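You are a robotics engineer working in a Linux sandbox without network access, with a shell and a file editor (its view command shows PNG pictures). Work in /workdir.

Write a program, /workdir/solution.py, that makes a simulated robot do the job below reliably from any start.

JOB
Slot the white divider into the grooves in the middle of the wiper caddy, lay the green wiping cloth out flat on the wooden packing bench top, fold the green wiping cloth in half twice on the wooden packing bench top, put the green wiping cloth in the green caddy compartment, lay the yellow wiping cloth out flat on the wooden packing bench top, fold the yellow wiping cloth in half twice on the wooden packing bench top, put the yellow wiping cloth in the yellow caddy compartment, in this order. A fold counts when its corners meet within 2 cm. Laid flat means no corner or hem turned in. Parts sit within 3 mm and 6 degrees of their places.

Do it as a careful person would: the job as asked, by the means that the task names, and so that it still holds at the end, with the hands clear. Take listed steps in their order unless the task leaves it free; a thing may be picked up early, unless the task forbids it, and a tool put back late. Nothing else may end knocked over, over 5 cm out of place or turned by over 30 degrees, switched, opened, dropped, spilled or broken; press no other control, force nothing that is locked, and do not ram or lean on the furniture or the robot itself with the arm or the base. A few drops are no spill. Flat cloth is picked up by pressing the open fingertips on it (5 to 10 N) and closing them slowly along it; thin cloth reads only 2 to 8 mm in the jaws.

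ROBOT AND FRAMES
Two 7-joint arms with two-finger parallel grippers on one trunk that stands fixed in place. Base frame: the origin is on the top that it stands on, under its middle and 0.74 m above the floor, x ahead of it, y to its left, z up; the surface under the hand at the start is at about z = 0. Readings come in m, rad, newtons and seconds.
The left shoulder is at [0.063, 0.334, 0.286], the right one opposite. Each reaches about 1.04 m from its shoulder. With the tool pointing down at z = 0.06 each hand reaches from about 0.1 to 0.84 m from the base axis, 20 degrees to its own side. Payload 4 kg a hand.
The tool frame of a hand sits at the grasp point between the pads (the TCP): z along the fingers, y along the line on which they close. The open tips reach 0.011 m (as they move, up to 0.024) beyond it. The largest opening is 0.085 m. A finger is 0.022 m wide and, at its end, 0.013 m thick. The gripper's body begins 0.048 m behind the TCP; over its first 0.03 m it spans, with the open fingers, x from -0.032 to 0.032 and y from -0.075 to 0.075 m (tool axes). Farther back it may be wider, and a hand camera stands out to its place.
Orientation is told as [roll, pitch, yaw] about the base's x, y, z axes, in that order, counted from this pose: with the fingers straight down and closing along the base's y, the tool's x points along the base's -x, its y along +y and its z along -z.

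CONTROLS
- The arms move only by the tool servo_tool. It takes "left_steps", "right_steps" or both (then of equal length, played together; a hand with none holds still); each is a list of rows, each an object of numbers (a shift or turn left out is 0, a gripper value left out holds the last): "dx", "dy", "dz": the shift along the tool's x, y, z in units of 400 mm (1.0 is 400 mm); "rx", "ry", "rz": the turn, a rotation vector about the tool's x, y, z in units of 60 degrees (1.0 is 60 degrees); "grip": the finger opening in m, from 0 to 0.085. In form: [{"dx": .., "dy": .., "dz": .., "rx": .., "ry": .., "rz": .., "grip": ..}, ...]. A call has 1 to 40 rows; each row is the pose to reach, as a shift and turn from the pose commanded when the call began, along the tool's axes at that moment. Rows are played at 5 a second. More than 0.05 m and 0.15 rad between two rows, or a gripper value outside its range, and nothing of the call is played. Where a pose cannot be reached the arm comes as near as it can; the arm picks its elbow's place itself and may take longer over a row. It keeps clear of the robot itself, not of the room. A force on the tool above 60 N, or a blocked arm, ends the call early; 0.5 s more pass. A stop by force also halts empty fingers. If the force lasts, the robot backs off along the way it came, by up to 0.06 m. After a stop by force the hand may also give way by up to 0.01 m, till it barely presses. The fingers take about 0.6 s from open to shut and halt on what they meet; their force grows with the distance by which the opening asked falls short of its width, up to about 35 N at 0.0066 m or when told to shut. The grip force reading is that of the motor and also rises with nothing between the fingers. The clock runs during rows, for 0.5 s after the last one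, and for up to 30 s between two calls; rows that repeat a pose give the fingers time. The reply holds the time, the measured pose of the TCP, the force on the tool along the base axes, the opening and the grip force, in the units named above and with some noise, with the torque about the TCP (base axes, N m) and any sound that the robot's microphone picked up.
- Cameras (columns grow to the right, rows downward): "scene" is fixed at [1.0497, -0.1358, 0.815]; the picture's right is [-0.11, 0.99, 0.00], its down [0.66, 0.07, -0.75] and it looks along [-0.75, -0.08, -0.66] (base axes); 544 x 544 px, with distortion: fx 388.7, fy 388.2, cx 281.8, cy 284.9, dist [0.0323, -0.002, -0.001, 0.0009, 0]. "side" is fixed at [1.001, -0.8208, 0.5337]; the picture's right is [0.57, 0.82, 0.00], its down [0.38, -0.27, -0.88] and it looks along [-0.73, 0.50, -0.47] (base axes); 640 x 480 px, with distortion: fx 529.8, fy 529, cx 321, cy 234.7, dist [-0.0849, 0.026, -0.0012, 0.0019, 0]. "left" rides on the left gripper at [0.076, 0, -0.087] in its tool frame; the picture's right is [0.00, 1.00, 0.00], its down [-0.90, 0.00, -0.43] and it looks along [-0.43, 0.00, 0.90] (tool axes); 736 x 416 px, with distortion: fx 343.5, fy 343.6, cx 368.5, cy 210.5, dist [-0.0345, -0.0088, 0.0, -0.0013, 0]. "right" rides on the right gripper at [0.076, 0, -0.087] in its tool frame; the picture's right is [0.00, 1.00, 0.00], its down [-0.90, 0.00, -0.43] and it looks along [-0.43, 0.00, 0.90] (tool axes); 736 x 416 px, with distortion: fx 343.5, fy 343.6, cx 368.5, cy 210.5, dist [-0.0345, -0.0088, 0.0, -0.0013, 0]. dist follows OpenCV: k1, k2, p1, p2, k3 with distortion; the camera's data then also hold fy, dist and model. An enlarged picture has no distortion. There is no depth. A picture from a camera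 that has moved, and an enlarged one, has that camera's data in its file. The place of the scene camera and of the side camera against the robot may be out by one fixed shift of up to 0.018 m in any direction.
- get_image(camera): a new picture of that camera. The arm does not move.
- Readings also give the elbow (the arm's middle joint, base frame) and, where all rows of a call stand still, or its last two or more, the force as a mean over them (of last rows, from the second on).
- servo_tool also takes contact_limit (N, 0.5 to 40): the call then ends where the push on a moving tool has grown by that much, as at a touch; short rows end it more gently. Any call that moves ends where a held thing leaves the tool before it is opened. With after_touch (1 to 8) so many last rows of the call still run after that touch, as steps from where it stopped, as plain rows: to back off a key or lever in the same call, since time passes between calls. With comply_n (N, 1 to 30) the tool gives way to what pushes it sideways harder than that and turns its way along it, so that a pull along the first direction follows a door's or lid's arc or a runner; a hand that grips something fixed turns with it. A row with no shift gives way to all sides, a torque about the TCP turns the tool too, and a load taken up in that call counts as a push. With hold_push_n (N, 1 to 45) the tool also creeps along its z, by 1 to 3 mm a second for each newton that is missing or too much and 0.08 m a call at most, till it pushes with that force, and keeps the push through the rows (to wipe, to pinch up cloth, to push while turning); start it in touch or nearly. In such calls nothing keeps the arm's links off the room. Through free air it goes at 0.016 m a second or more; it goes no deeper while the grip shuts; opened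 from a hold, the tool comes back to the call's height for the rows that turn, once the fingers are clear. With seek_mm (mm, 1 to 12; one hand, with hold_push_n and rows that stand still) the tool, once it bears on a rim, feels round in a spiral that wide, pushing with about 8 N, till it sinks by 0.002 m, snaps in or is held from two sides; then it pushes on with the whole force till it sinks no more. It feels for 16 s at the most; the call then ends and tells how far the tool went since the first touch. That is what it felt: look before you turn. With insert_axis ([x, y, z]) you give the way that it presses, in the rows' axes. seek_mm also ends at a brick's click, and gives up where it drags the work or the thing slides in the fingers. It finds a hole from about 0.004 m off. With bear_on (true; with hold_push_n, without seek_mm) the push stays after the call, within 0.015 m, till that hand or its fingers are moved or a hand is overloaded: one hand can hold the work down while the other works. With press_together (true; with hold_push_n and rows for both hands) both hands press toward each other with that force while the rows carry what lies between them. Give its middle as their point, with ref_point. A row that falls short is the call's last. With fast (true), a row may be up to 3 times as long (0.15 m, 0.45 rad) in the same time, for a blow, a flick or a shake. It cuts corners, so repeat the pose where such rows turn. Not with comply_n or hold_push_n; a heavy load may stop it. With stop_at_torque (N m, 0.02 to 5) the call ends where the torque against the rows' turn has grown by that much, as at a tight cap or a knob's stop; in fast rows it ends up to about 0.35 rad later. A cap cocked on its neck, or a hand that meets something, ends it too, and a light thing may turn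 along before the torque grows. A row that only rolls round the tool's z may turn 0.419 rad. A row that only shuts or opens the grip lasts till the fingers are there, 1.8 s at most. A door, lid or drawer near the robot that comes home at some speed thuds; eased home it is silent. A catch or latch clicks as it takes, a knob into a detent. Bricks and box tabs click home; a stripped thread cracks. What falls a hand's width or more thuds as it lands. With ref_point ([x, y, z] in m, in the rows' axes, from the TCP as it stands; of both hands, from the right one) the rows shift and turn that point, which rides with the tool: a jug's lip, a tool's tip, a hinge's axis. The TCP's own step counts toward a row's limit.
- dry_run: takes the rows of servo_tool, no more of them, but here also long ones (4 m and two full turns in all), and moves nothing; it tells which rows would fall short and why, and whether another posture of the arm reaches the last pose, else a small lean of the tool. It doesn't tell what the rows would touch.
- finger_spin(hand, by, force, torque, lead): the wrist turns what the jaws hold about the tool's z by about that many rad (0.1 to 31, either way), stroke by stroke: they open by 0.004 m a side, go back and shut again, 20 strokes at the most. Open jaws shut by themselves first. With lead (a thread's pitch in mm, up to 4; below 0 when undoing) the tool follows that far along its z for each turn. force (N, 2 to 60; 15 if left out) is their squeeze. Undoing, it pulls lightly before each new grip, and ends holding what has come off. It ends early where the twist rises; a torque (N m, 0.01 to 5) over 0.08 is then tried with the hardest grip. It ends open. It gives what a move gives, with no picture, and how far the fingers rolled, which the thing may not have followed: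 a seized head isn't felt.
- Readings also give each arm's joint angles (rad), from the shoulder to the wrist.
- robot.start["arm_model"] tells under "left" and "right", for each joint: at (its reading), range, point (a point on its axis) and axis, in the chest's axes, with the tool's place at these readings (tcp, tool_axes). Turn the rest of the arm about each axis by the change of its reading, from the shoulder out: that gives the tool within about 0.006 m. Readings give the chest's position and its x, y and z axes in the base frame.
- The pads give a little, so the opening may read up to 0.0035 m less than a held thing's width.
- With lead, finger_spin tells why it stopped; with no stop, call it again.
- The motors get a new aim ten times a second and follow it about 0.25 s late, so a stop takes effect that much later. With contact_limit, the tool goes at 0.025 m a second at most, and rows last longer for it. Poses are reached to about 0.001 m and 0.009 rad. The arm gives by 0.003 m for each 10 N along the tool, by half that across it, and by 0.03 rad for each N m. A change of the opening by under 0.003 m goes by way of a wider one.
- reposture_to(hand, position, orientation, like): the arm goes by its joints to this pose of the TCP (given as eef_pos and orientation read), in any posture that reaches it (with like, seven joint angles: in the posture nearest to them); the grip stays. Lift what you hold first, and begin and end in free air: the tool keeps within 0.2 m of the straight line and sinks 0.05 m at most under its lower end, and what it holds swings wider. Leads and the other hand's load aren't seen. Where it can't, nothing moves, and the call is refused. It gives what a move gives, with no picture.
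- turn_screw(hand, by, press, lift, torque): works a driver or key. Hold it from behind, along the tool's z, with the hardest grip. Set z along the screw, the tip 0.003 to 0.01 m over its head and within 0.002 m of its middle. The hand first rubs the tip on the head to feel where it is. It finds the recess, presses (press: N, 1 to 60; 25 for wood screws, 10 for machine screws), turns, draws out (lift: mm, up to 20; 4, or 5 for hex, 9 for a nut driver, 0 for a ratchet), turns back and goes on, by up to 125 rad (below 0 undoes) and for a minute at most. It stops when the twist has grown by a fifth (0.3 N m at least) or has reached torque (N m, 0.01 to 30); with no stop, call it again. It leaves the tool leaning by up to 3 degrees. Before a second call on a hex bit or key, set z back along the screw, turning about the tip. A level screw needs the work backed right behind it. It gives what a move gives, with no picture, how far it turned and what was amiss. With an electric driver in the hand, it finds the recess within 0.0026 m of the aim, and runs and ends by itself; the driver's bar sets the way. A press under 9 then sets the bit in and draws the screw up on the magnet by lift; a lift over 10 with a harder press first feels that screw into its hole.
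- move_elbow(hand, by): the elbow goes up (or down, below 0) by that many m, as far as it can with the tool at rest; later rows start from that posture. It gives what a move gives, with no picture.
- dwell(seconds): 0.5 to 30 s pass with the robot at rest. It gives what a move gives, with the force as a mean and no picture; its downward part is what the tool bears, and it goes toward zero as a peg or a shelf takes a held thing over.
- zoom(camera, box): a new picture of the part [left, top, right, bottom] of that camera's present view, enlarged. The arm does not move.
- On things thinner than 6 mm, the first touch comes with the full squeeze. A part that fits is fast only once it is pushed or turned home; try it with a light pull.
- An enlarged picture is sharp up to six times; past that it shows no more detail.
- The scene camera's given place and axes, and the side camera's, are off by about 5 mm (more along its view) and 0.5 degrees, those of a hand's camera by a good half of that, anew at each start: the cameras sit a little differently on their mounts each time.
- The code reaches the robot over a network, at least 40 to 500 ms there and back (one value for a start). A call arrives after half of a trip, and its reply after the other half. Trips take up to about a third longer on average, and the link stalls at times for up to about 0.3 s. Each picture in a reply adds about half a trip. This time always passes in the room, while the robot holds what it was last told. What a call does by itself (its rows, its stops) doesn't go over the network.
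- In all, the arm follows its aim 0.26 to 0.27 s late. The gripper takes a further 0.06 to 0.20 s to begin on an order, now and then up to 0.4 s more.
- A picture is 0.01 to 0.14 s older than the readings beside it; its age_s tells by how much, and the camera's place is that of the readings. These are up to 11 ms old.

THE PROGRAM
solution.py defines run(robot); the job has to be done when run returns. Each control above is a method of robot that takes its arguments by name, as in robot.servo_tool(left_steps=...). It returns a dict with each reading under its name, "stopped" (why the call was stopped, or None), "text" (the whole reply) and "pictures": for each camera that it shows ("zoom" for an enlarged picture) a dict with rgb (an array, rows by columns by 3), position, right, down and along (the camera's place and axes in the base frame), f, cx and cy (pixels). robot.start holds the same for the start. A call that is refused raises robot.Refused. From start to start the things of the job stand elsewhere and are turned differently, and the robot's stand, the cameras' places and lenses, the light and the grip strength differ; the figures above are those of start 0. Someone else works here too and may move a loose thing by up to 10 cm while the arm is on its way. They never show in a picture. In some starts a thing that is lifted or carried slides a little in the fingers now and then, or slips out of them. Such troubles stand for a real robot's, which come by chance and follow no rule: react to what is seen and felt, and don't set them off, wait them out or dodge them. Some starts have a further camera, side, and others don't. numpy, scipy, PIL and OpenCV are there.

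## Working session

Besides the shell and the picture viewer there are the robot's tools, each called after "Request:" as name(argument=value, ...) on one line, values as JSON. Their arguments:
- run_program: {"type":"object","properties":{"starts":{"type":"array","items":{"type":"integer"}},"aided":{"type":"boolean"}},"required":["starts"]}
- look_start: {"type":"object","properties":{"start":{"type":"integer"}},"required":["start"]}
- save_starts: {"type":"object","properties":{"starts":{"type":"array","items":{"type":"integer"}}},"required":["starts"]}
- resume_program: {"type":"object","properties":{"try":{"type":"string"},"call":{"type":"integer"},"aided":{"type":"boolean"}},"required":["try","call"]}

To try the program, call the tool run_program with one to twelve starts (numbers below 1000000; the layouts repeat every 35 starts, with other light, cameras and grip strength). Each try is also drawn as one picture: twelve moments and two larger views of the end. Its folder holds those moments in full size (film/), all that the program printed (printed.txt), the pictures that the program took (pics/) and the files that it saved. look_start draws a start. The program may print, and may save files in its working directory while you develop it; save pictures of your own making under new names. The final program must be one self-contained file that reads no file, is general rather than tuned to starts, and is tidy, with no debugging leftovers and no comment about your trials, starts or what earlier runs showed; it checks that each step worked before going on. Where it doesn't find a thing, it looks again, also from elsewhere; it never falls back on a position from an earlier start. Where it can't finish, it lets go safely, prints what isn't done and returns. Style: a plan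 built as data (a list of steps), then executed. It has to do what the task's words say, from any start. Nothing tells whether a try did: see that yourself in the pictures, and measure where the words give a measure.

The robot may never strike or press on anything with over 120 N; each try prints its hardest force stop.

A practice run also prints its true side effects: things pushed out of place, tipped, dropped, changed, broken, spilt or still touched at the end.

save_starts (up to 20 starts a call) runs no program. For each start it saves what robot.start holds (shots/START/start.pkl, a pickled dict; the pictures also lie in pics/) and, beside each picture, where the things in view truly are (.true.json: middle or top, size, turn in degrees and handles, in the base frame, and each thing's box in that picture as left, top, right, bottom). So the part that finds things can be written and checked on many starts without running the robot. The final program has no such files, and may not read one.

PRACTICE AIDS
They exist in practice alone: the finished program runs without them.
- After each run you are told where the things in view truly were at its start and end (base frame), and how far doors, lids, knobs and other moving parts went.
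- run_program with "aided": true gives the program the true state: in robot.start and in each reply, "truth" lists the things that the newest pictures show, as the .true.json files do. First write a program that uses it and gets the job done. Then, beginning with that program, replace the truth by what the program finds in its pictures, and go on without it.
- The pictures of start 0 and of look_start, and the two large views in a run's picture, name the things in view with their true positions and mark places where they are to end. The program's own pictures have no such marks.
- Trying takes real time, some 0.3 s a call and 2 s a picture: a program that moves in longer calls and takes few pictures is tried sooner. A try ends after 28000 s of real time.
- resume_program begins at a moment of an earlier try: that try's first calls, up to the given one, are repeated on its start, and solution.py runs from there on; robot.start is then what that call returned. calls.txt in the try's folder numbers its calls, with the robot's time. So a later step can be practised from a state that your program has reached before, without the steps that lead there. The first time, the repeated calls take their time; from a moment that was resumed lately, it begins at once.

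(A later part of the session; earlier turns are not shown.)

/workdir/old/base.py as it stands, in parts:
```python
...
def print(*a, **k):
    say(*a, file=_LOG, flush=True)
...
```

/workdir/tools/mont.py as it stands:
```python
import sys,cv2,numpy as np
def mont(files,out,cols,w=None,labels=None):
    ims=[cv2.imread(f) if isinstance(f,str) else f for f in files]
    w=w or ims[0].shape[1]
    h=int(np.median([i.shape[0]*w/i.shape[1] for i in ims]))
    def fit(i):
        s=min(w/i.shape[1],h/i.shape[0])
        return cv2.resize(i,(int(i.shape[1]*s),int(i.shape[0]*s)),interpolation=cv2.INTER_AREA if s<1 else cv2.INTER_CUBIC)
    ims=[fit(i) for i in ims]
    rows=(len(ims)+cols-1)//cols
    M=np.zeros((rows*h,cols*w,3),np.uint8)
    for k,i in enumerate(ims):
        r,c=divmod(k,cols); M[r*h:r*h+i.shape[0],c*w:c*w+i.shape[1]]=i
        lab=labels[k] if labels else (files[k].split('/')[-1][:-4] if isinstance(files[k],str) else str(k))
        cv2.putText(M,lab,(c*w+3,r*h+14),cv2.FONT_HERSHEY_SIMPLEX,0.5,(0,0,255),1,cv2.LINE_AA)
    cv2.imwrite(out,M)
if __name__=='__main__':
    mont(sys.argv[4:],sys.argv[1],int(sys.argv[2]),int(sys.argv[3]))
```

```bash
cd /workdir; sed -n 262,308p src/c_job.py; cat src/b_vision.py
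```

```text
        bot.play({h: [(within_reach(h, bot.aim[h].by(z * UP)), 0) for z in (0.11, 0) * 3 + (0, 0)] for h in hands}, fast=True)

    def held(self, *hands):
        return {h: self.bot.aim[h] for h in hands}

    def draw_in(self, held, length, margin, low):
        """Hangs cloth of that length beyond the bench's front edge and draws it in over it, which opens out its corners."""
        y, top = self.work[1], max(pose.p[2] for pose in held.values())
        self.carry(held, (self.edge + 0.043, y, top), step=0.04, hold=2)
        path = ((-0.043, 0.92 * length), (0.33 * length, 0.54 * length), (0.8 * length, low + 0.016), (length + margin, low))
        self.carry(held, *((self.edge - back, y, z) for back, z in path), step=0.027, hold=1)

    def draw_out(self, held):
        """Lays the hanging cloth down from the back of the work place to its front."""
        end = self.edge - 0.057
        self.carry(held, (end - 0.3, self.work[1], 0.28), step=0.04, hold=2)
        path = ((0.3, 0.26), (0.22, 0.23), (0.12, 0.125), (0.03, 0.045), (0, 0.03))
        self.carry(held, *((end - back, self.work[1], z) for back, z in path), step=0.027, hold=1)

    def spread(self, poses, way, strokes):
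        """Presses the fingertips on the bench and plays strokes of (opening, shift along `way`)."""
        def pressed(pose, gap, shift):
            return pose.to(at(pose.p[:2] + way * shift, 0.011 * np.sin(np.linalg.norm(pose.lean)) - 0.001 - shortfall(gap))), gap

        self.bot.play({h: [pressed(pose, *s) for s in (strokes[0], *strokes, strokes[-1])] for h, pose in poses.items()})
        note(self.bot, "spread", [(r3(self.bot.aim[h].p[2]), self.bot.last[h + "_ft_force"][2]) for h in poses])  # dev
        self.bot.rise(0.12, *poses)

    def smooth_out(self, way, *hands):
        """Lets go at the bench: the margin is laid down ahead, and the opening fingers smooth the pinched crest out."""
        bot = self.bot
        bot.move(*({h: bot.aim[h].to(at(bot.aim[h].p[:2] - way * back, z)) for h in hands} for back, z in ((0.004, 0.014), (0.01, 0.005))))
        strokes = [(0, 0), (0, 0.007), (0, 0.014)] + [(gap, 0.014 + gap / 2) for gap in np.linspace(0.007, 0.056, 8)]
        room = max(s for s in np.linspace(0, 1, 6) if not s or all(stretch(h, bot.aim[h].by(at(way * 0.04 * s))) > 0.235 for h in hands))
        self.spread(self.held(*hands), way, [(gap, shift * room) for gap, shift in strokes])

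    def iron(self, place, way):
        """Holds the cloth with one finger and strokes a crease out with the other one. Tells whether there was room."""
        start = place - 0.028 * way
        for width in (0.08, 0.068, 0.056):
            for hand in sorted(HANDS, key=lambda h: abs(distance(start, SHOULDER[h][:2]) - 0.45)):
                pose = self.pinch_pose(hand, start, way)
                end = pose and pose.by(at(way * width / 2))
                if pose and self.is_clear(end, width) and 0.245 < stretch(hand, end) < 0.725:
                    note(self.bot, "IRON", hand, r3(way), width)  # dev
                    mark({hand: pose})  # dev
                    self.approach({hand: pose}, 0.004)
# ---------------------------------------------------------------- pictures

def camera_axes(pic):
    return np.array([pic[k] for k in ("right", "down", "along")])


def project(pic, points):
    x, y, depth = np.moveaxis((np.asarray(points, float) - pic["position"]) @ camera_axes(pic).T, -1, 0)
    x, y = x / np.maximum(depth, 1e-3), y / np.maximum(depth, 1e-3)
    k1, k2, p1, p2, k3 = pic.get("dist", np.zeros(5))
    r2 = np.minimum(x * x + y * y, 2.5)
    k = 1 + r2 * (k1 + r2 * (k2 + r2 * k3))
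    x, y = x * k + 2 * p1 * x * y + p2 * (r2 + 2 * x * x), y * k + p1 * (r2 + 2 * y * y) + 2 * p2 * x * y
    return np.stack([pic["cx"] + pic["f"] * x, pic["cy"] + pic.get("fy", pic["f"]) * y], -1)


def chroma(rgb):
    r, g, b = np.moveaxis(np.log(rgb.astype(np.float32) + 4), -1, 0)
    return np.stack([g - r, g - b], -1)


def warmth(rgb):
    return chroma(rgb) @ [-1, 1]


def colour_mask(rgb, colour):
    over_red, over_blue = np.moveaxis(chroma(cv2.GaussianBlur(rgb, (0, 0), 0.7)), -1, 0)
    if colour == "green":
        return (over_red > 0.172) & (over_blue > 0.05)
    return (over_blue + 0.8 * over_red > 0.4) & (over_blue > 0.42) & (over_red < 0.17)


def largest(mask):
    labels, n = ndimage.label(mask)
    return labels == 1 + np.argmax(np.bincount(labels.ravel())[1:]) if n else mask


def outline_of(mask, place, step):
    """The anticlockwise outline of a mask, in points that are one step apart."""
    c = max(cv2.findContours(mask.astype(np.uint8), cv2.RETR_EXTERNAL, cv2.CHAIN_APPROX_NONE)[0], key=len)[:, 0]
    c = place(ndimage.gaussian_filter1d(c.astype(float), 1.0, axis=0, mode="wrap"))
    c = c if cross(c, np.roll(c, -1, 0)).sum() > 0 else c[::-1]
    c = np.vstack([c, c[:1]])
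    s = np.r_[0, np.cumsum(np.linalg.norm(np.diff(c, axis=0), axis=1))]
    return np.stack([np.interp(np.arange(0, s[-1], step), s, column) for column in c.T], 1)


def turning(outline, span):
    """How far an outline turns left within `span` points before and after each of its points."""
    a, b = outline - np.roll(outline, span, 0), np.roll(outline, -span, 0) - outline
    return np.arctan2(cross(a, b), (a * b).sum(1))


def fit_line(points):
    """The middle, the direction from first to last, and the scatter."""
    middle = points.mean(0)
    u = np.linalg.svd(points - middle, full_matrices=False)[2][0]
    u = u if u @ (points[-1] - points[0]) > 0 else -u
    return middle, u, float(np.sqrt(np.mean(cross(points - middle, u) ** 2)))


class Map:
    """A picture redrawn as a map of a level plane. Its columns count along `angle`, its rows a quarter turn left."""

    def __init__(self, pic, centre, z, half, step=0.001, angle=0.0):
        self.centre, self.step = np.array(centre[:2], float), step
        self.axes = np.array([along(angle), along(angle + np.pi / 2)])
        self.middle = np.round(np.broadcast_to(half, 2) / step)
        self.xy = self.place(np.stack(np.meshgrid(*(np.arange(2 * n + 1) for n in self.middle)), -1))
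        u = project(pic, np.dstack([self.xy, np.full(self.xy.shape[:2], z)])).astype(np.float32)
        self.seen = ((u > 1) & (u < np.array(pic["rgb"].shape[1::-1]) - 2)).all(-1)
        self.rgb = cv2.remap(pic["rgb"], u[..., 0], u[..., 1], cv2.INTER_LINEAR)

    def place(self, cells):
        return self.centre + (cells - self.middle) * self.step @ self.axes

    def sample(self, image, xy):
        cells = (np.asarray(xy) - self.centre) @ self.axes.T / self.step + self.middle
        return ndimage.map_coordinates(image.astype(np.float32), [cells[..., 1], cells[..., 0]], order=1, mode="nearest")

    def mean(self, image, size, shift=(0, 0)):
        """For each cell, the mean of the image over a box of that size that lies that far from the cell."""
        box = cv2.blur(image.astype(np.float32), tuple(int(round(s / self.step)) | 1 for s in size))
        return ndimage.shift(box, -np.round(np.array(shift[::-1]) / self.step), order=0)


def best_match(pic, centre, z, half, score):
    """The best (value, place, angle) of a score that is worked out on maps turned every way."""
    found = []
    for angle in np.radians(np.arange(-90, 90, 5)):
        m = Map(pic, centre, z, half, 0.003, angle)
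        values = score(m)
        cell = np.unravel_index(values.argmax(), values.shape)
        found.append((float(values[cell]), m.xy[cell], angle))
    return max(found, key=lambda f: f[0])


# ---------------------------------------------------------------- bench, caddy and divider

def white_balance(pic, centre):
    """Gains that give the bench top its usual colour."""
    m = Map(pic, centre, 0, (0.18, 0.3), 0.004)
    tints = chroma(m.rgb)[m.seen & (warmth(m.rgb) > 0.2)]
    mode = np.median(tints, 0)
    for _ in range(5):
        mode = tints[np.linalg.norm(tints - mode, axis=1) < 0.1].mean(0)
    red, blue = np.exp(mode - WOOD)
    return np.array([red, 1, blue]) / max(red, 1, blue)


def bench_share(pic, centre):
    """How much of a cloth's room about that place shows bare bench."""
    m = Map(pic, centre, 0, SIDE / 2 + 0.02, 0.004)
    return float(((warmth(m.rgb) > 0.1) & m.seen).mean())


def front_edge(pic, near):
    """The x at which the bench top ends, ahead of that place."""
    m = Map(pic, near + [0.1, 0], 0, (0.15, 0.025))
    profile = np.median(warmth(m.rgb) * m.seen, 0)
    return m.xy[0, np.nonzero(profile > 0.5 * np.percentile(profile, 75))[0][-1], 0] - 0.008


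def caddy_score(m):
    wood = (np.linalg.norm(chroma(cv2.blur(m.rgb, (3, 3))) - WOOD, axis=-1) < 0.15) & m.seen
    inside = m.mean(m.seen & ~wood, CADDY - 0.02)
    flanks = [m.mean(wood, (CADDY[0], 0.012), (0, s * (CADDY[1] / 2 + 0.02))) for s in (1, -1)]
    ends = [m.mean(wood, (0.009, CADDY[1]), (s * (CADDY[0] / 2 + 0.012), 0)) for s in (1, -1)]
    return inside * (0.7 * np.minimum(*flanks) + 0.15 * sum(ends))


def measure_caddy(pic, centre, angle):
    """The middle and direction of the rim's outline, in a picture taken from above its middle."""
    across = np.arange(0.02, -0.02, -0.00025)
    places = np.r_[-0.16:-0.03:0.02, 0.04:0.17:0.02]

    def edge(m, axis, sign, where):
        warm, found = warmth(m.rgb), []
        for t in where:
            xy = (m.centre + m.axes[axis] * sign * (CADDY[axis] / 2 + across[:, None, None])
                  + m.axes[1 - axis] * (t + np.arange(-4, 5)[:, None] * 0.001))
            fall = -ndimage.gaussian_filter1d(m.sample(warm, xy).mean(1), 3, order=1)
            k = int(np.clip(fall.argmax(), 8, len(fall) - 9))
            weight = np.maximum(fall[k - 8:k + 9] - 0.3 * fall[k], 0)
            found.append(sign * (across[k - 8:k + 9] @ weight / (weight.sum() + 1e-9)))
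        return np.array(found)

    for _ in range(3):
        m = Map(pic, centre, RIM, CADDY / 2 + 0.03, 0.0005, angle)
        sides = (edge(m, 1, 1, places) + edge(m, 1, -1, places)) / 2
        ends = [np.median(edge(m, 0, s, (-0.074, -0.066, 0.066, 0.074))) for s in (1, -1)]
        slope = np.median((sides[7:] - sides[:7]) / (places[7:] - places[:7]))
        centre = m.centre + m.axes[0] * np.mean(ends) + m.axes[1] * np.median(sides - slope * places)
        angle += slope
    return centre, angle


def label_side(pic, centre, angle, colour):
    """+1 or -1: the half of the caddy, along its direction, whose floor has a label of that colour."""
    m = Map(pic, centre, 0.004, CADDY / 2 - 0.015, 0.002, angle)
    over_red, over_blue = np.moveaxis(chroma(m.rgb), -1, 0)
    label = (over_blue > 0.18) & ((over_red > 0.2) == (colour == "green"))
    side = np.sign((m.xy[label] - centre) @ m.axes[0]).sum()
    if abs(side) < 50:
        raise Trouble(f"the {colour} compartment was not found")
    return np.sign(side)


def whiteness(m):
    return m.rgb.min(-1).astype(np.float32) * m.seen


def divider_score(m):
    white = whiteness(m)
    lift = m.mean(white, (0.03, 0.008)) - np.maximum(*(m.mean(white, (0.03, 0.009), (0, s)) for s in (-0.036, 0.036)))
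    parts = [m.mean(lift, (0, 0), (s, 0)) for s in (-0.06, -0.03, 0, 0.03, 0.06)]
    beyond = np.maximum(*(m.mean(lift, (0, 0), (s, 0)) for s in (-0.125, 0.125)))
    return (np.min(parts, 0) + np.mean(parts, 0) - np.maximum(beyond, 0)) / 2


def measure_divider(pic, centre, angle, z=DIVIDER[2]):
    """The middle, direction, length and width of the divider's top face."""
    m = Map(pic, centre, z, (0.13, 0.06), 0.0005, angle)
    white = cv2.GaussianBlur(whiteness(m), (0, 0), 1)
    top = np.percentile(white[100:141, 160:361], 80)
    points = m.xy[largest(ndimage.binary_opening(white > (top + np.median(white)) / 2, iterations=3))]
    if len(points) < 500:
        return centre, angle, 0.0, 0.0
    centre, u, _ = fit_line(points)
    s, t = (points - centre) @ u, cross(u, points - centre)
    ends = np.percentile(s[np.abs(t) <= max(0.0015, np.percentile(np.abs(t), 5))], [0.2, 99.8])
    return centre + u * ends.mean(), heading(u), ends[1] - ends[0], t[np.abs(s) < 0.06].std() * np.sqrt(12)


# ---------------------------------------------------------------- cloth

def spot_cloth(pic, centre, colour):
    """Roughly where that cloth lies, or None."""
    m = Map(pic, centre, 0.01, (0.36, 0.6), 0.004)
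    mask = largest(ndimage.binary_opening(colour_mask(m.rgb, colour) & m.seen))
    return m.xy[mask].mean(0) if mask.sum() * m.step ** 2 > 0.005 else None


def strip_ends(pic, colour, centre, v):
    """How far a pinched strip reaches from that centre along v and against it, near its open hems."""
    m = Map(pic, centre + 0.04 * np.array([v[1], -v[0]]), 0.003, (0.16, 0.012), angle=heading(v))
    places = (m.xy[0, (colour_mask(m.rgb, colour) & m.seen).mean(0) > 0.5] - centre) @ v
    return places.max(initial=0), -places.min(initial=0)


class Site:
    """A place on a cloth's outline, the two ways that lead from it over the cloth, and how unfit it is for a pinch."""

    def __init__(self, cloth, index, tip, back, ahead, flaw):
        self.index, self.tip, self.back, self.ahead = index, tip, back, ahead
        s, t = np.mgrid[0.005:0.045:0.002, 0.005:0.045:0.002]
        self.flaw = flaw + cloth.map.sample(cloth.shade, tip + s[..., None] * back + t[..., None] * ahead).std() / 0.05

    def ways(self, sense):
        """The way along the outline in that sense, and the way square to it into the cloth."""
        u = self.ahead if sense > 0 else self.back
        return u, sense * np.array([-u[1], u[0]])


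class Lying:
    """A cloth seen from above."""

    def __init__(self, pic, colour, centre, z):
        self.pic, self.colour, self.z = pic, colour, z
        m = self.map = Map(pic, centre, z, 0.3)
        self.mask = ndimage.binary_fill_holes(largest(ndimage.binary_opening(colour_mask(m.rgb, colour) & m.seen)))
        self.area = self.mask.sum() * m.step ** 2
        self.found = self.area > 0.005
        if not self.found:
            return
        self.whole = not (self.mask & ~ndimage.binary_erosion(m.seen, iterations=3)).any()
        self.centre = m.xy[self.mask].mean(0)
        self.outline = outline_of(self.mask, m.place, m.step)
        self.shade = cv2.GaussianBlur(np.log(m.rgb.astype(np.float32) + 4).mean(-1), (0, 0), 1.5)
        self.bend = turning(self.outline, 8)
        vertices = (self.bend == ndimage.maximum_filter1d(self.bend, 17, mode="wrap")) & (self.bend > 0.6)
        self.corners = sorted(map(self.corner, np.nonzero(vertices)[0]), key=lambda c: c.flaw)
        wood = (warmth(cv2.blur(m.rgb, (5, 5))) > 0.1) & ~colour_mask(m.rgb, "yellow")
        self.room = ndimage.distance_transform_edt(ndimage.binary_closing(wood | self.mask, iterations=3)) * m.step

    def room_at(self, xy):
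        """How far the nearest thing is that is neither bench top nor this cloth."""
        return float(self.map.sample(self.room, [xy])[0])

    def line(self, index, sense, first, last):
        return fit_line(self.outline[(index + sense * np.arange(first, last)) % len(self.outline)])

    def corner(self, index):
        (a, back, wavy_a), (b, ahead, wavy_b) = self.line(index, -1, 4, 40), self.line(index, 1, 4, 40)
        tip = a + back * cross(b - a, ahead) / (cross(back, ahead) + 1e-12)
        blunt = distance(tip, self.outline[index])
        skew = abs(np.degrees(np.arccos(np.clip(back @ ahead, -1, 1))) - 90)
        flaw = skew / 12 + (wavy_a + wavy_b) / 0.0015 + min(blunt, 0.02) / 0.005
        return Site(self, index, tip if blunt < 0.008 else self.outline[index], back, ahead, flaw)

    def edge(self, index, sense):
        """A site on the outline from which a straight piece of it runs on in that sense."""
        _, u, wavy = self.line(index, sense, 0, 36)
        return Site(self, index, self.outline[index], *(sense * np.array([-u[1], u[0]]), u)[::sense], 0.8 + wavy / 0.00075)

    def hems(self):
        """(flaw, end, end) for smooth stretches of hem that start at a corner. An end is its place and its two ways."""
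        found, count = [], len(self.outline)
        tangent = np.roll(self.outline, -10, 0) - np.roll(self.outline, 10, 0)
        inward = tangent[:, ::-1] * (-1, 1) / np.linalg.norm(tangent, axis=1, keepdims=True)
        band = self.outline[:, None] + inward[:, None] * np.arange(0.005, 0.03, 0.003)[:, None]
        rolled = self.map.sample(self.shade, band).std(1) / 0.025
        for a in self.corners[:4]:
            for sense in (1, -1):
                run = (a.index + sense * np.arange(round(1.08 * SIDE / self.map.step))) % count
                kinks = np.nonzero(np.abs(self.bend[run[22:]]) > 0.55)[0]
                run = run[:kinks[0] + 34] if len(kinks) else run
                sites = [(k, self.edge(run[k], -sense)) for k in range(134, len(run) - 10, 6)]
                sites += [(k, b) for b in self.corners for k in np.nonzero(run == b.index)[0] if k > 134]
                for k, b in sites:
                    ends, span = [(a.tip, *a.ways(sense)), (b.tip, *b.ways(-sense))], distance(a.tip, b.tip)
                    skew = np.arccos(np.clip(-ends[0][1] @ ends[1][1], -1, 1))
                    flaw = 0.8 * a.flaw + 0.5 * b.flaw + np.median(rolled[run[:k]]) + skew / 0.5 + abs(span - SIDE) / 0.045
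                    found.append((flaw, *ends))
        return sorted(found, key=lambda f: f[0])

    def box(self):
        """The middle, the axes (the first one nearest to x) and the size of the rectangle that the outline follows."""
        angle = wrap(np.radians(cv2.minAreaRect(self.outline.astype(np.float32))[2]), np.pi / 2)
        axes = np.array([along(angle), along(angle + np.pi / 2)])
        low, high = np.percentile(self.outline @ axes.T, [8, 92], axis=0)
        return (low + high) / 2 @ axes, axes, high - low

    def misfit(self):
        """How far the outline strays from that rectangle, and how far it stays from the rectangle's corners."""
        centre, axes, size = self.box()
        points = (self.outline - centre) @ axes.T
        stray = np.abs((np.abs(points) - size / 2).max(1)).max()
        return stray, max(np.linalg.norm(points - size / 2 * (a, b), axis=1).min() for a in (1, -1) for b in (1, -1))

    def overhang(self, size):
        """How far apart the corners are by the size of a cloth that was folded to that size, its fold toward the robot.
        The longer half sticks out by half of their distance, and a half that lies askew by all of it."""
        centre, axes, seen = self.box()
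        x, y = ((self.outline - centre) @ axes.T).T
        longer, wider = x.max() + seen[0] / 2 - size[0], np.ptp(y[x > seen[0] / 2 - 0.04]) - size[1]
        return float(np.hypot(2 * max(longer - 0.003, 0), max(wider - 0.002, 0)))

    def corner_gap(self, way):
        """How far apart the layers' corners show in the outline, at the two corners of a folded cloth that lie that way."""
        centre, axes, size = self.box()
        m = Map(self.pic, centre, self.z, size.max() / 2 + 0.05, 0.0004)
        outline = outline_of(largest(ndimage.binary_opening(colour_mask(m.rgb, self.colour) & m.seen)), m.place, m.step)
        bend = turning(outline, 5)
        tips = outline[(bend == ndimage.maximum_filter1d(bend, 9, mode="wrap")) & (bend > 0.55)]
        corners = sorted((centre + size / 2 * (a, b) @ axes for a in (1, -1) for b in (1, -1)), key=lambda c: -c @ way)
        groups = [tips[np.linalg.norm(tips - corner, axis=1) < 0.045] for corner in corners[:2]]
        self.dev_tips = np.vstack(groups)  # dev
        return max(max((distance(a, b) for a in group for b in group), default=SIDE) for group in groups)

    def tips(self):
        """(shortfall, place, way out) for each corner of a squarish cloth: by how much it stays behind the lines of its hems."""
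        centre, axes, size = self.box()
        found = []
        for signs in ((1, 1), (1, -1), (-1, 1), (-1, -1)):
            way = unit(signs @ axes)
            index = int(np.argmin(np.linalg.norm(self.outline - centre - size / 2 * signs @ axes, axis=1)))
            (a, u, _), (b, v, _) = self.line(index, -1, 14, 44), self.line(index, 1, 14, 44)
            tip = a + u * cross(b - a, v) / (cross(u, v) + 1e-12)
            found.append((float(np.linalg.norm(self.outline - tip, axis=1).min()), self.outline[index], way))
        return sorted(found, key=lambda f: -f[0])

    def creases(self):
        """The shading by creases and lumps, cell by cell."""
        inner = ndimage.binary_erosion(self.mask, iterations=6).astype(np.float32)
        level = cv2.GaussianBlur(self.shade * inner, (0, 0), 20) / (cv2.GaussianBlur(inner, (0, 0), 20) + 1e-6)
        return (self.shade - level) * inner

    def relief(self):
        return float(np.percentile(np.abs(self.creases())[self.mask], 99.8))

    def lump(self):
        """The place of the strongest crease, and the way across it that leads off the cloth."""
        creases = self.creases()
        strength = cv2.GaussianBlur(creases ** 2, (0, 0), 6)
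        place = self.map.xy[np.unravel_index(strength.argmax(), strength.shape)]
        near = ndimage.binary_erosion(self.mask, iterations=8) & (np.linalg.norm(self.map.xy - place, axis=-1) < 0.025)
        slopes = np.stack(np.gradient(cv2.GaussianBlur(creases, (0, 0), 1.5))[::-1], -1)[near]
        way = np.linalg.eigh(slopes.T @ slopes)[1][:, 1]
        return place, way * np.sign(way @ (place - self.centre))
```

```bash
cd /workdir; ls runs | tail -12; cat tools/brief.py tools/multi.sh tools/show.sh; nproc
```

```text
086_start8
087_start8
088_start8
089_start8
090_start8
091_start8
092_start8
093_start8
094_start8
095_start8
096_start8
097_start8
import sys,re,glob
n=sys.argv[1]
for d in sorted(glob.glob(f'/workdir/runs/{n}_start*'),key=lambda d:int(d.split('start')[1])):
    if len(sys.argv)>2 and d.split('start')[1] not in sys.argv[2:]: continue
    print('\n==',d.split('start')[1],end='')
    for l in open(d+'/log.txt'):
        l=l.strip().replace(', ',',')
        m=re.match(r'\[(\d+)\] (.*)',l)
        if not m:
            if 'Error' in l and 'raise' not in l: print('\n',l[:150],end='')
            continue
        t,b=m.groups()
        if re.match('STEP|settle|caddy|divider|spread|seated',b): continue
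        if b.startswith('look'):
            k=re.match(r'look (\d+) (\w+) area (\S+) at (\S+) flaws (\S+) hems (\S+) box (\S+) misfit (\S+) relief (\S+)',b).groups()
            mm=lambda s:','.join(str(round(float(x)*1000)) for x in s.strip('[]').split(','))
            print(f'\n{t} #{k[0]}{k[1]} a{float(k[2]):.2f}'+(f' {mm(k[6])} m{mm(k[7])} r{k[8]}' if float(k[2])>0.9 or int(mm(k[7]).split(',')[0])<20 else ''),end='')
        elif b.startswith('pinch'): print(' g'+'/'.join(f'{float(g)*1000:.1f}' for g in re.findall(r'\],([-\d.e]+)\)',b)),end='')
        elif b.startswith('RELAY'): k=b.split(); print(f' R c{float(k[2]):.1f} s{float(k[4]):.2f} t{float(k[6]):.1f} w{k[8][:-2]}',end='')
        elif b.startswith('in '): print(' in',b.split(']')[0].split(',')[-1],end='')
        elif b.strip().startswith('!'): print('\n  ',t,re.sub('; the commanded.*','',b.strip())[:170],end='')
        else: print(' '+b[:70],end='')
print()
#!/bin/bash
# multi.sh 'NNN NNN ..' width cols tagre
cd /workdir
python3 - "$1" "$2" "$3" "$4" <<'PY'
import sys,glob,re; sys.path.insert(0,'tools')
from mont import mont
F=[];Lb=[]
for n in sys.argv[1].split():
  for d in sorted(glob.glob(f'runs/{n}_start*')):
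    for f in sorted(glob.glob(d+'/v[0-9]*.png'),key=lambda f:int(f.split('/v')[-1].split('_')[0])):
        t=f.split('/')[-1][1:-4]
        if re.fullmatch(sys.argv[4],t.split('_')[1]): F.append(f);Lb.append(n+':'+t)
mont(F,'view/a.png',int(sys.argv[3]),int(sys.argv[2]),Lb)
PY
for n in $1; do echo $n $(grep -hE 'gaps|!|Error|Trouble' runs/${n}_*/log.txt | sed -E 's/\[[0-9]+\] gaps //; s/ \[.*//; s/0\.08[0-9]+ //' | cut -c1-100| tr '\n' ';'); done
#!/bin/bash
# usage: show.sh NNN [width] [cols] [starts regex] [tag regex]: montage of the v*.png of run NNN
cd /workdir
python3 - "$1" "${2:-200}" "${3:-8}" "${4:-.*}" "${5:-.*}" <<'PY'
import sys,glob,re; sys.path.insert(0,'tools')
from mont import mont
F=[];Lb=[]
for d in sorted(glob.glob(f'runs/{sys.argv[1]}_start*'),key=lambda d:int(d.split('start')[1])):
    if not re.fullmatch(sys.argv[4],d.split('start')[1]): continue
    for f in sorted(glob.glob(d+'/v[0-9]*.png'),key=lambda f:int(f.split('/v')[-1].split('_')[0])):
        t=f.split('/')[-1][1:-4]
        if re.fullmatch(sys.argv[5],t.split('_')[1]) or re.fullmatch(sys.argv[5],t.split('_')[0]): F.append(f);Lb.append(d.split('start')[1]+':'+t)
mont(F,'view/a.png',int(sys.argv[3]),int(sys.argv[2]),Lb)
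PY
2
```

```bash
cd /workdir; for n in 085 086 090 091 092 093 094 095 096 097; do echo "== $n"; grep -hE 'gaps|held at' runs/${n}_*/log.txt | sed -E 's/\[[0-9]+\] gaps //; s/0\.08[0-9]+ //; s/\] \[.*/]/' | cut -c1-110 | tr '\n' ';'; echo; done; cat runs/048_start8/calls.txt | sed -n '30,60p' | cut -c1-110
```

```text
== 085
clasp 0.0068 6.4 0.0 [0.1, -2.4, 7.2];[145] held at 0.03;placed 0.0068 6.3 0.0 [-0.7, -0.3, 0.9];
== 086
clasp 0.0068 10.0 0.0 [0.1, -2.4, 7.3];[145] held at 0.03;placed 0.0068 9.7 0.1 [-0.5, 0.6, 0.6];clasp 0.0104 31.6 0.0 [-0.7, -2.1, 7.9];hang 0.0064 16.9 0.0 [0.1, 0.1, -0.2];in 0.0064 17.4 0.0 [-0.7, 0.2, 0.9];
== 090
caddy [0.342, 0.359] -0.028;clasp 0.0052 6.8 0.0 [-0.5, 2.5, 9.8];[155] held at 0.036;placed 0.0029 33.0 0.1 [-0.3, -0.3, 5.6];clasp 0.0082 9.6 0.0 [-0.1, 2.1, 7.8];off 0.0033 33.1 0.0 [1.0, -0.6, 0.0];up 0.0033 32.8 0.0 [0.2, -0.1, -0.7];in 0.0033 33.0 0.0 [-0.3, -0.8, 3.1];
== 091

== 092
touch [0.35, 0.1] 0.0 -0.0002 5.0 [0.002, -0.002] 0.04;touch [0.35, 0.1] 0.15 0.00096 5.8 [-0.002, 0.146] 0.0;touch [0.45, 0.03] 0.0 0.0019 5.5 [0.007, -0.003] 0.0;caddy [0.344, 0.358] 0.001;gap 0.0564 0.0 lean z 0.008 f [-0.899, -0.1] m -0.02;gap 0.0567 1.7 lean 0.077 z 0.0027 f [0.582, 8.2] m 0.301;gap 0.0414 2.6 lean z 0.0026 f [-4.497, 8.1] m 0.29;gap 0.0317 2.5 lean z 0.0019 f [-3.602, 7.7] m 0.23;gap 0.0153 2.5 lean z 0.002 f [-4.401, 7.6] m 0.189;gap 0.006 5.3 lean 0.094 z 0.0015 f [-0.896, 5.6] m 0.01;gap 0.006 6.4 lean z 0.0178 f [-1.003, 0.3] m 0.01;
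== 093
caddy [0.343, 0.356] -0.013;m 0.31;clasp 0.0045 7.3 0.0 [-1.5, 1.9, 8.0];[160] held at 0.04;placed 0.0025 33.0 0.1 [-0.1, 0.3, 1.3];m 0.31;clasp 0.0062 3.5 0.0 [-1.1, 3.8, 7.4];off 0.0029 33.1 0.1 [1.0, -0.6, 0.1];up 0.0029 32.7 0.0 [-0.6, -0.1, -0.8];in 0.0029 32.8 0.1 [-0.5, -0.9, 2.0];
== 094
caddy [0.344, 0.357] 0.005;m 0.181 lean 0.024;clasp 0.0051 6.6 0.1 [1.0, 3.0, 8.3];[156] held at 0.051;placed 0.0033 32.7 0.2 [1.0, -0.1, 2.6];m 0.27 lean 0.049;clasp 0.0114 33.1 0.0 [0.2, 1.8, 7.3];off 0.0105 32.7 0.1 [1.0, -0.5, 0.0];up 0.0105 32.3 0.0 [-0.6, -0.1, -0.8];in 0.0105 32.2 0.1 [-0.7, 0.5, 0.1];
== 095
caddy [0.344, 0.357] 0.003;TRIAL {'drag': 0.007, 'opening': 0.056};m 0.12 lean 0.033;clasp 0.0029 33.1 0.0 [-0.6, 2.4, 8.9];up 0.0025 33.5 0.0 [0.1, 0.9, 0.2];TRIAL {'du': -0.025};m 0.271 lean 0.047;clasp 0.0068 10.6 0.1 [0.7, 2.5, 6.5];up 0.0068 9.7 0.1 [0.5, 0.2, 0.1];TRIAL {'tilt': 0.085, 'bite': 0.055};m 0.33 lean 0.077;clasp 0.0073 13.0 0.0 [0.2, 2.3, 9.3];up 0.0045 4.6 0.0 [0.0, 0.0, -0.2];
== 096
caddy [0.344, 0.356] 0.008;m 0.31 lean 0.042;clasp 0.0051 6.7 0.1 [0.7, 3.2, 9.1];[155] held at 0.038;placed 0.0033 32.7 0.2 [0.3, 1.6, 5.3];m 0.31 lean 0.049;clasp 0.0111 31.3 0.1 [0.6, 1.7, 8.2];off 0.0103 27.9 0.0 [0.5, 0.0, 0.0];up 0.0103 27.9 0.1 [0.5, 0.5, -0.3];in 0.0103 28.5 0.0 [0.9, -0.6, -0.4];
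== 097
caddy [0.344, 0.358] 0.005;TRIAL {'tilt': 0.07};m 0.301 lean 0.066;clasp 0.0024 32.9 0.0 [-1.2, 2.1, 10.0];up 0.0024 33.0 0.0 [0.4, 0.3, 1.2];open 0.0537 0.2 0.1 [0.3, 0.1, -0.5];TRIAL {};m 0.271 lean 0.044;clasp 0.0051 3.2 0.0 [0.1, 2.3, 7.2];up 0.003 33.1 0.0 [0.5, 0.7, 0.3];open 0.054 0.0 0.1 [1.0, 0.1, 0.8];TRIAL {'bite': 0.05};m 0.301 lean 0.047;clasp 0.0076 24.5 0.1 [-0.1, 1.7, 9.2];up 0.0043 32.9 0.0 [-0.1, -0.7, 2.2];open 0.0622 0.5 0.1 [-0.7, 1.1, 0.9];TRIAL {'bite': 0.036};m 0.191 lean 0.047;clasp 0.0066 7.5 0.1 [-0.5, 2.1, 6.4];up 0.0066 8.1 0.1 [0.1, -0.2, 0.1];open 0.0482 0.2 0.0 [0.5, -0.2, 1.4];TRIAL {'sense': -1};m 0.219 lean 0.04;clasp 0.0071 9.6 0.0 [0.4, -2.2, 5.9];up 0.0071 9.6 0.1 [0.4, -0.1, -0.3];open 0.0543 0.0 0.0 [0.3, 0.6, -0.1];
30 73.8 s servo_tool
31 73.9 s zoom
32 78.3 s servo_tool
33 80.1 s servo_tool
34 88.7 s servo_tool
35 89.6 s servo_tool
36 93.6 s servo_tool
37 95.7 s servo_tool
38 99.8 s servo_tool
39 100.8 s servo_tool
40 104.0 s servo_tool
41 105.4 s servo_tool
42 108.8 s servo_tool
43 108.9 s zoom
44 113.4 s servo_tool
45 115.2 s servo_tool
46 119.2 s servo_tool
47 120.2 s servo_tool
48 122.2 s servo_tool
49 124.1 s servo_tool
50 127.3 s servo_tool
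51 128.5 s servo_tool
52 130.7 s servo_tool
53 134.1 s servo_tool
54 134.1 s zoom
55 134.8 s get_image
56 134.9 s zoom
57 139.7 s servo_tool
58 141.5 s servo_tool
59 150.9 s servo_tool
60 151.9 s servo_tool
```

```bash
cd /workdir; tools/multi.sh '091 092 093 094 095 096' 260 6 'clasp|c|up|drag' >/dev/null; python3 -c "
from PIL import Image; print(Image.open('view/a.png').size)"
```

```text
(1560, 1300)
```

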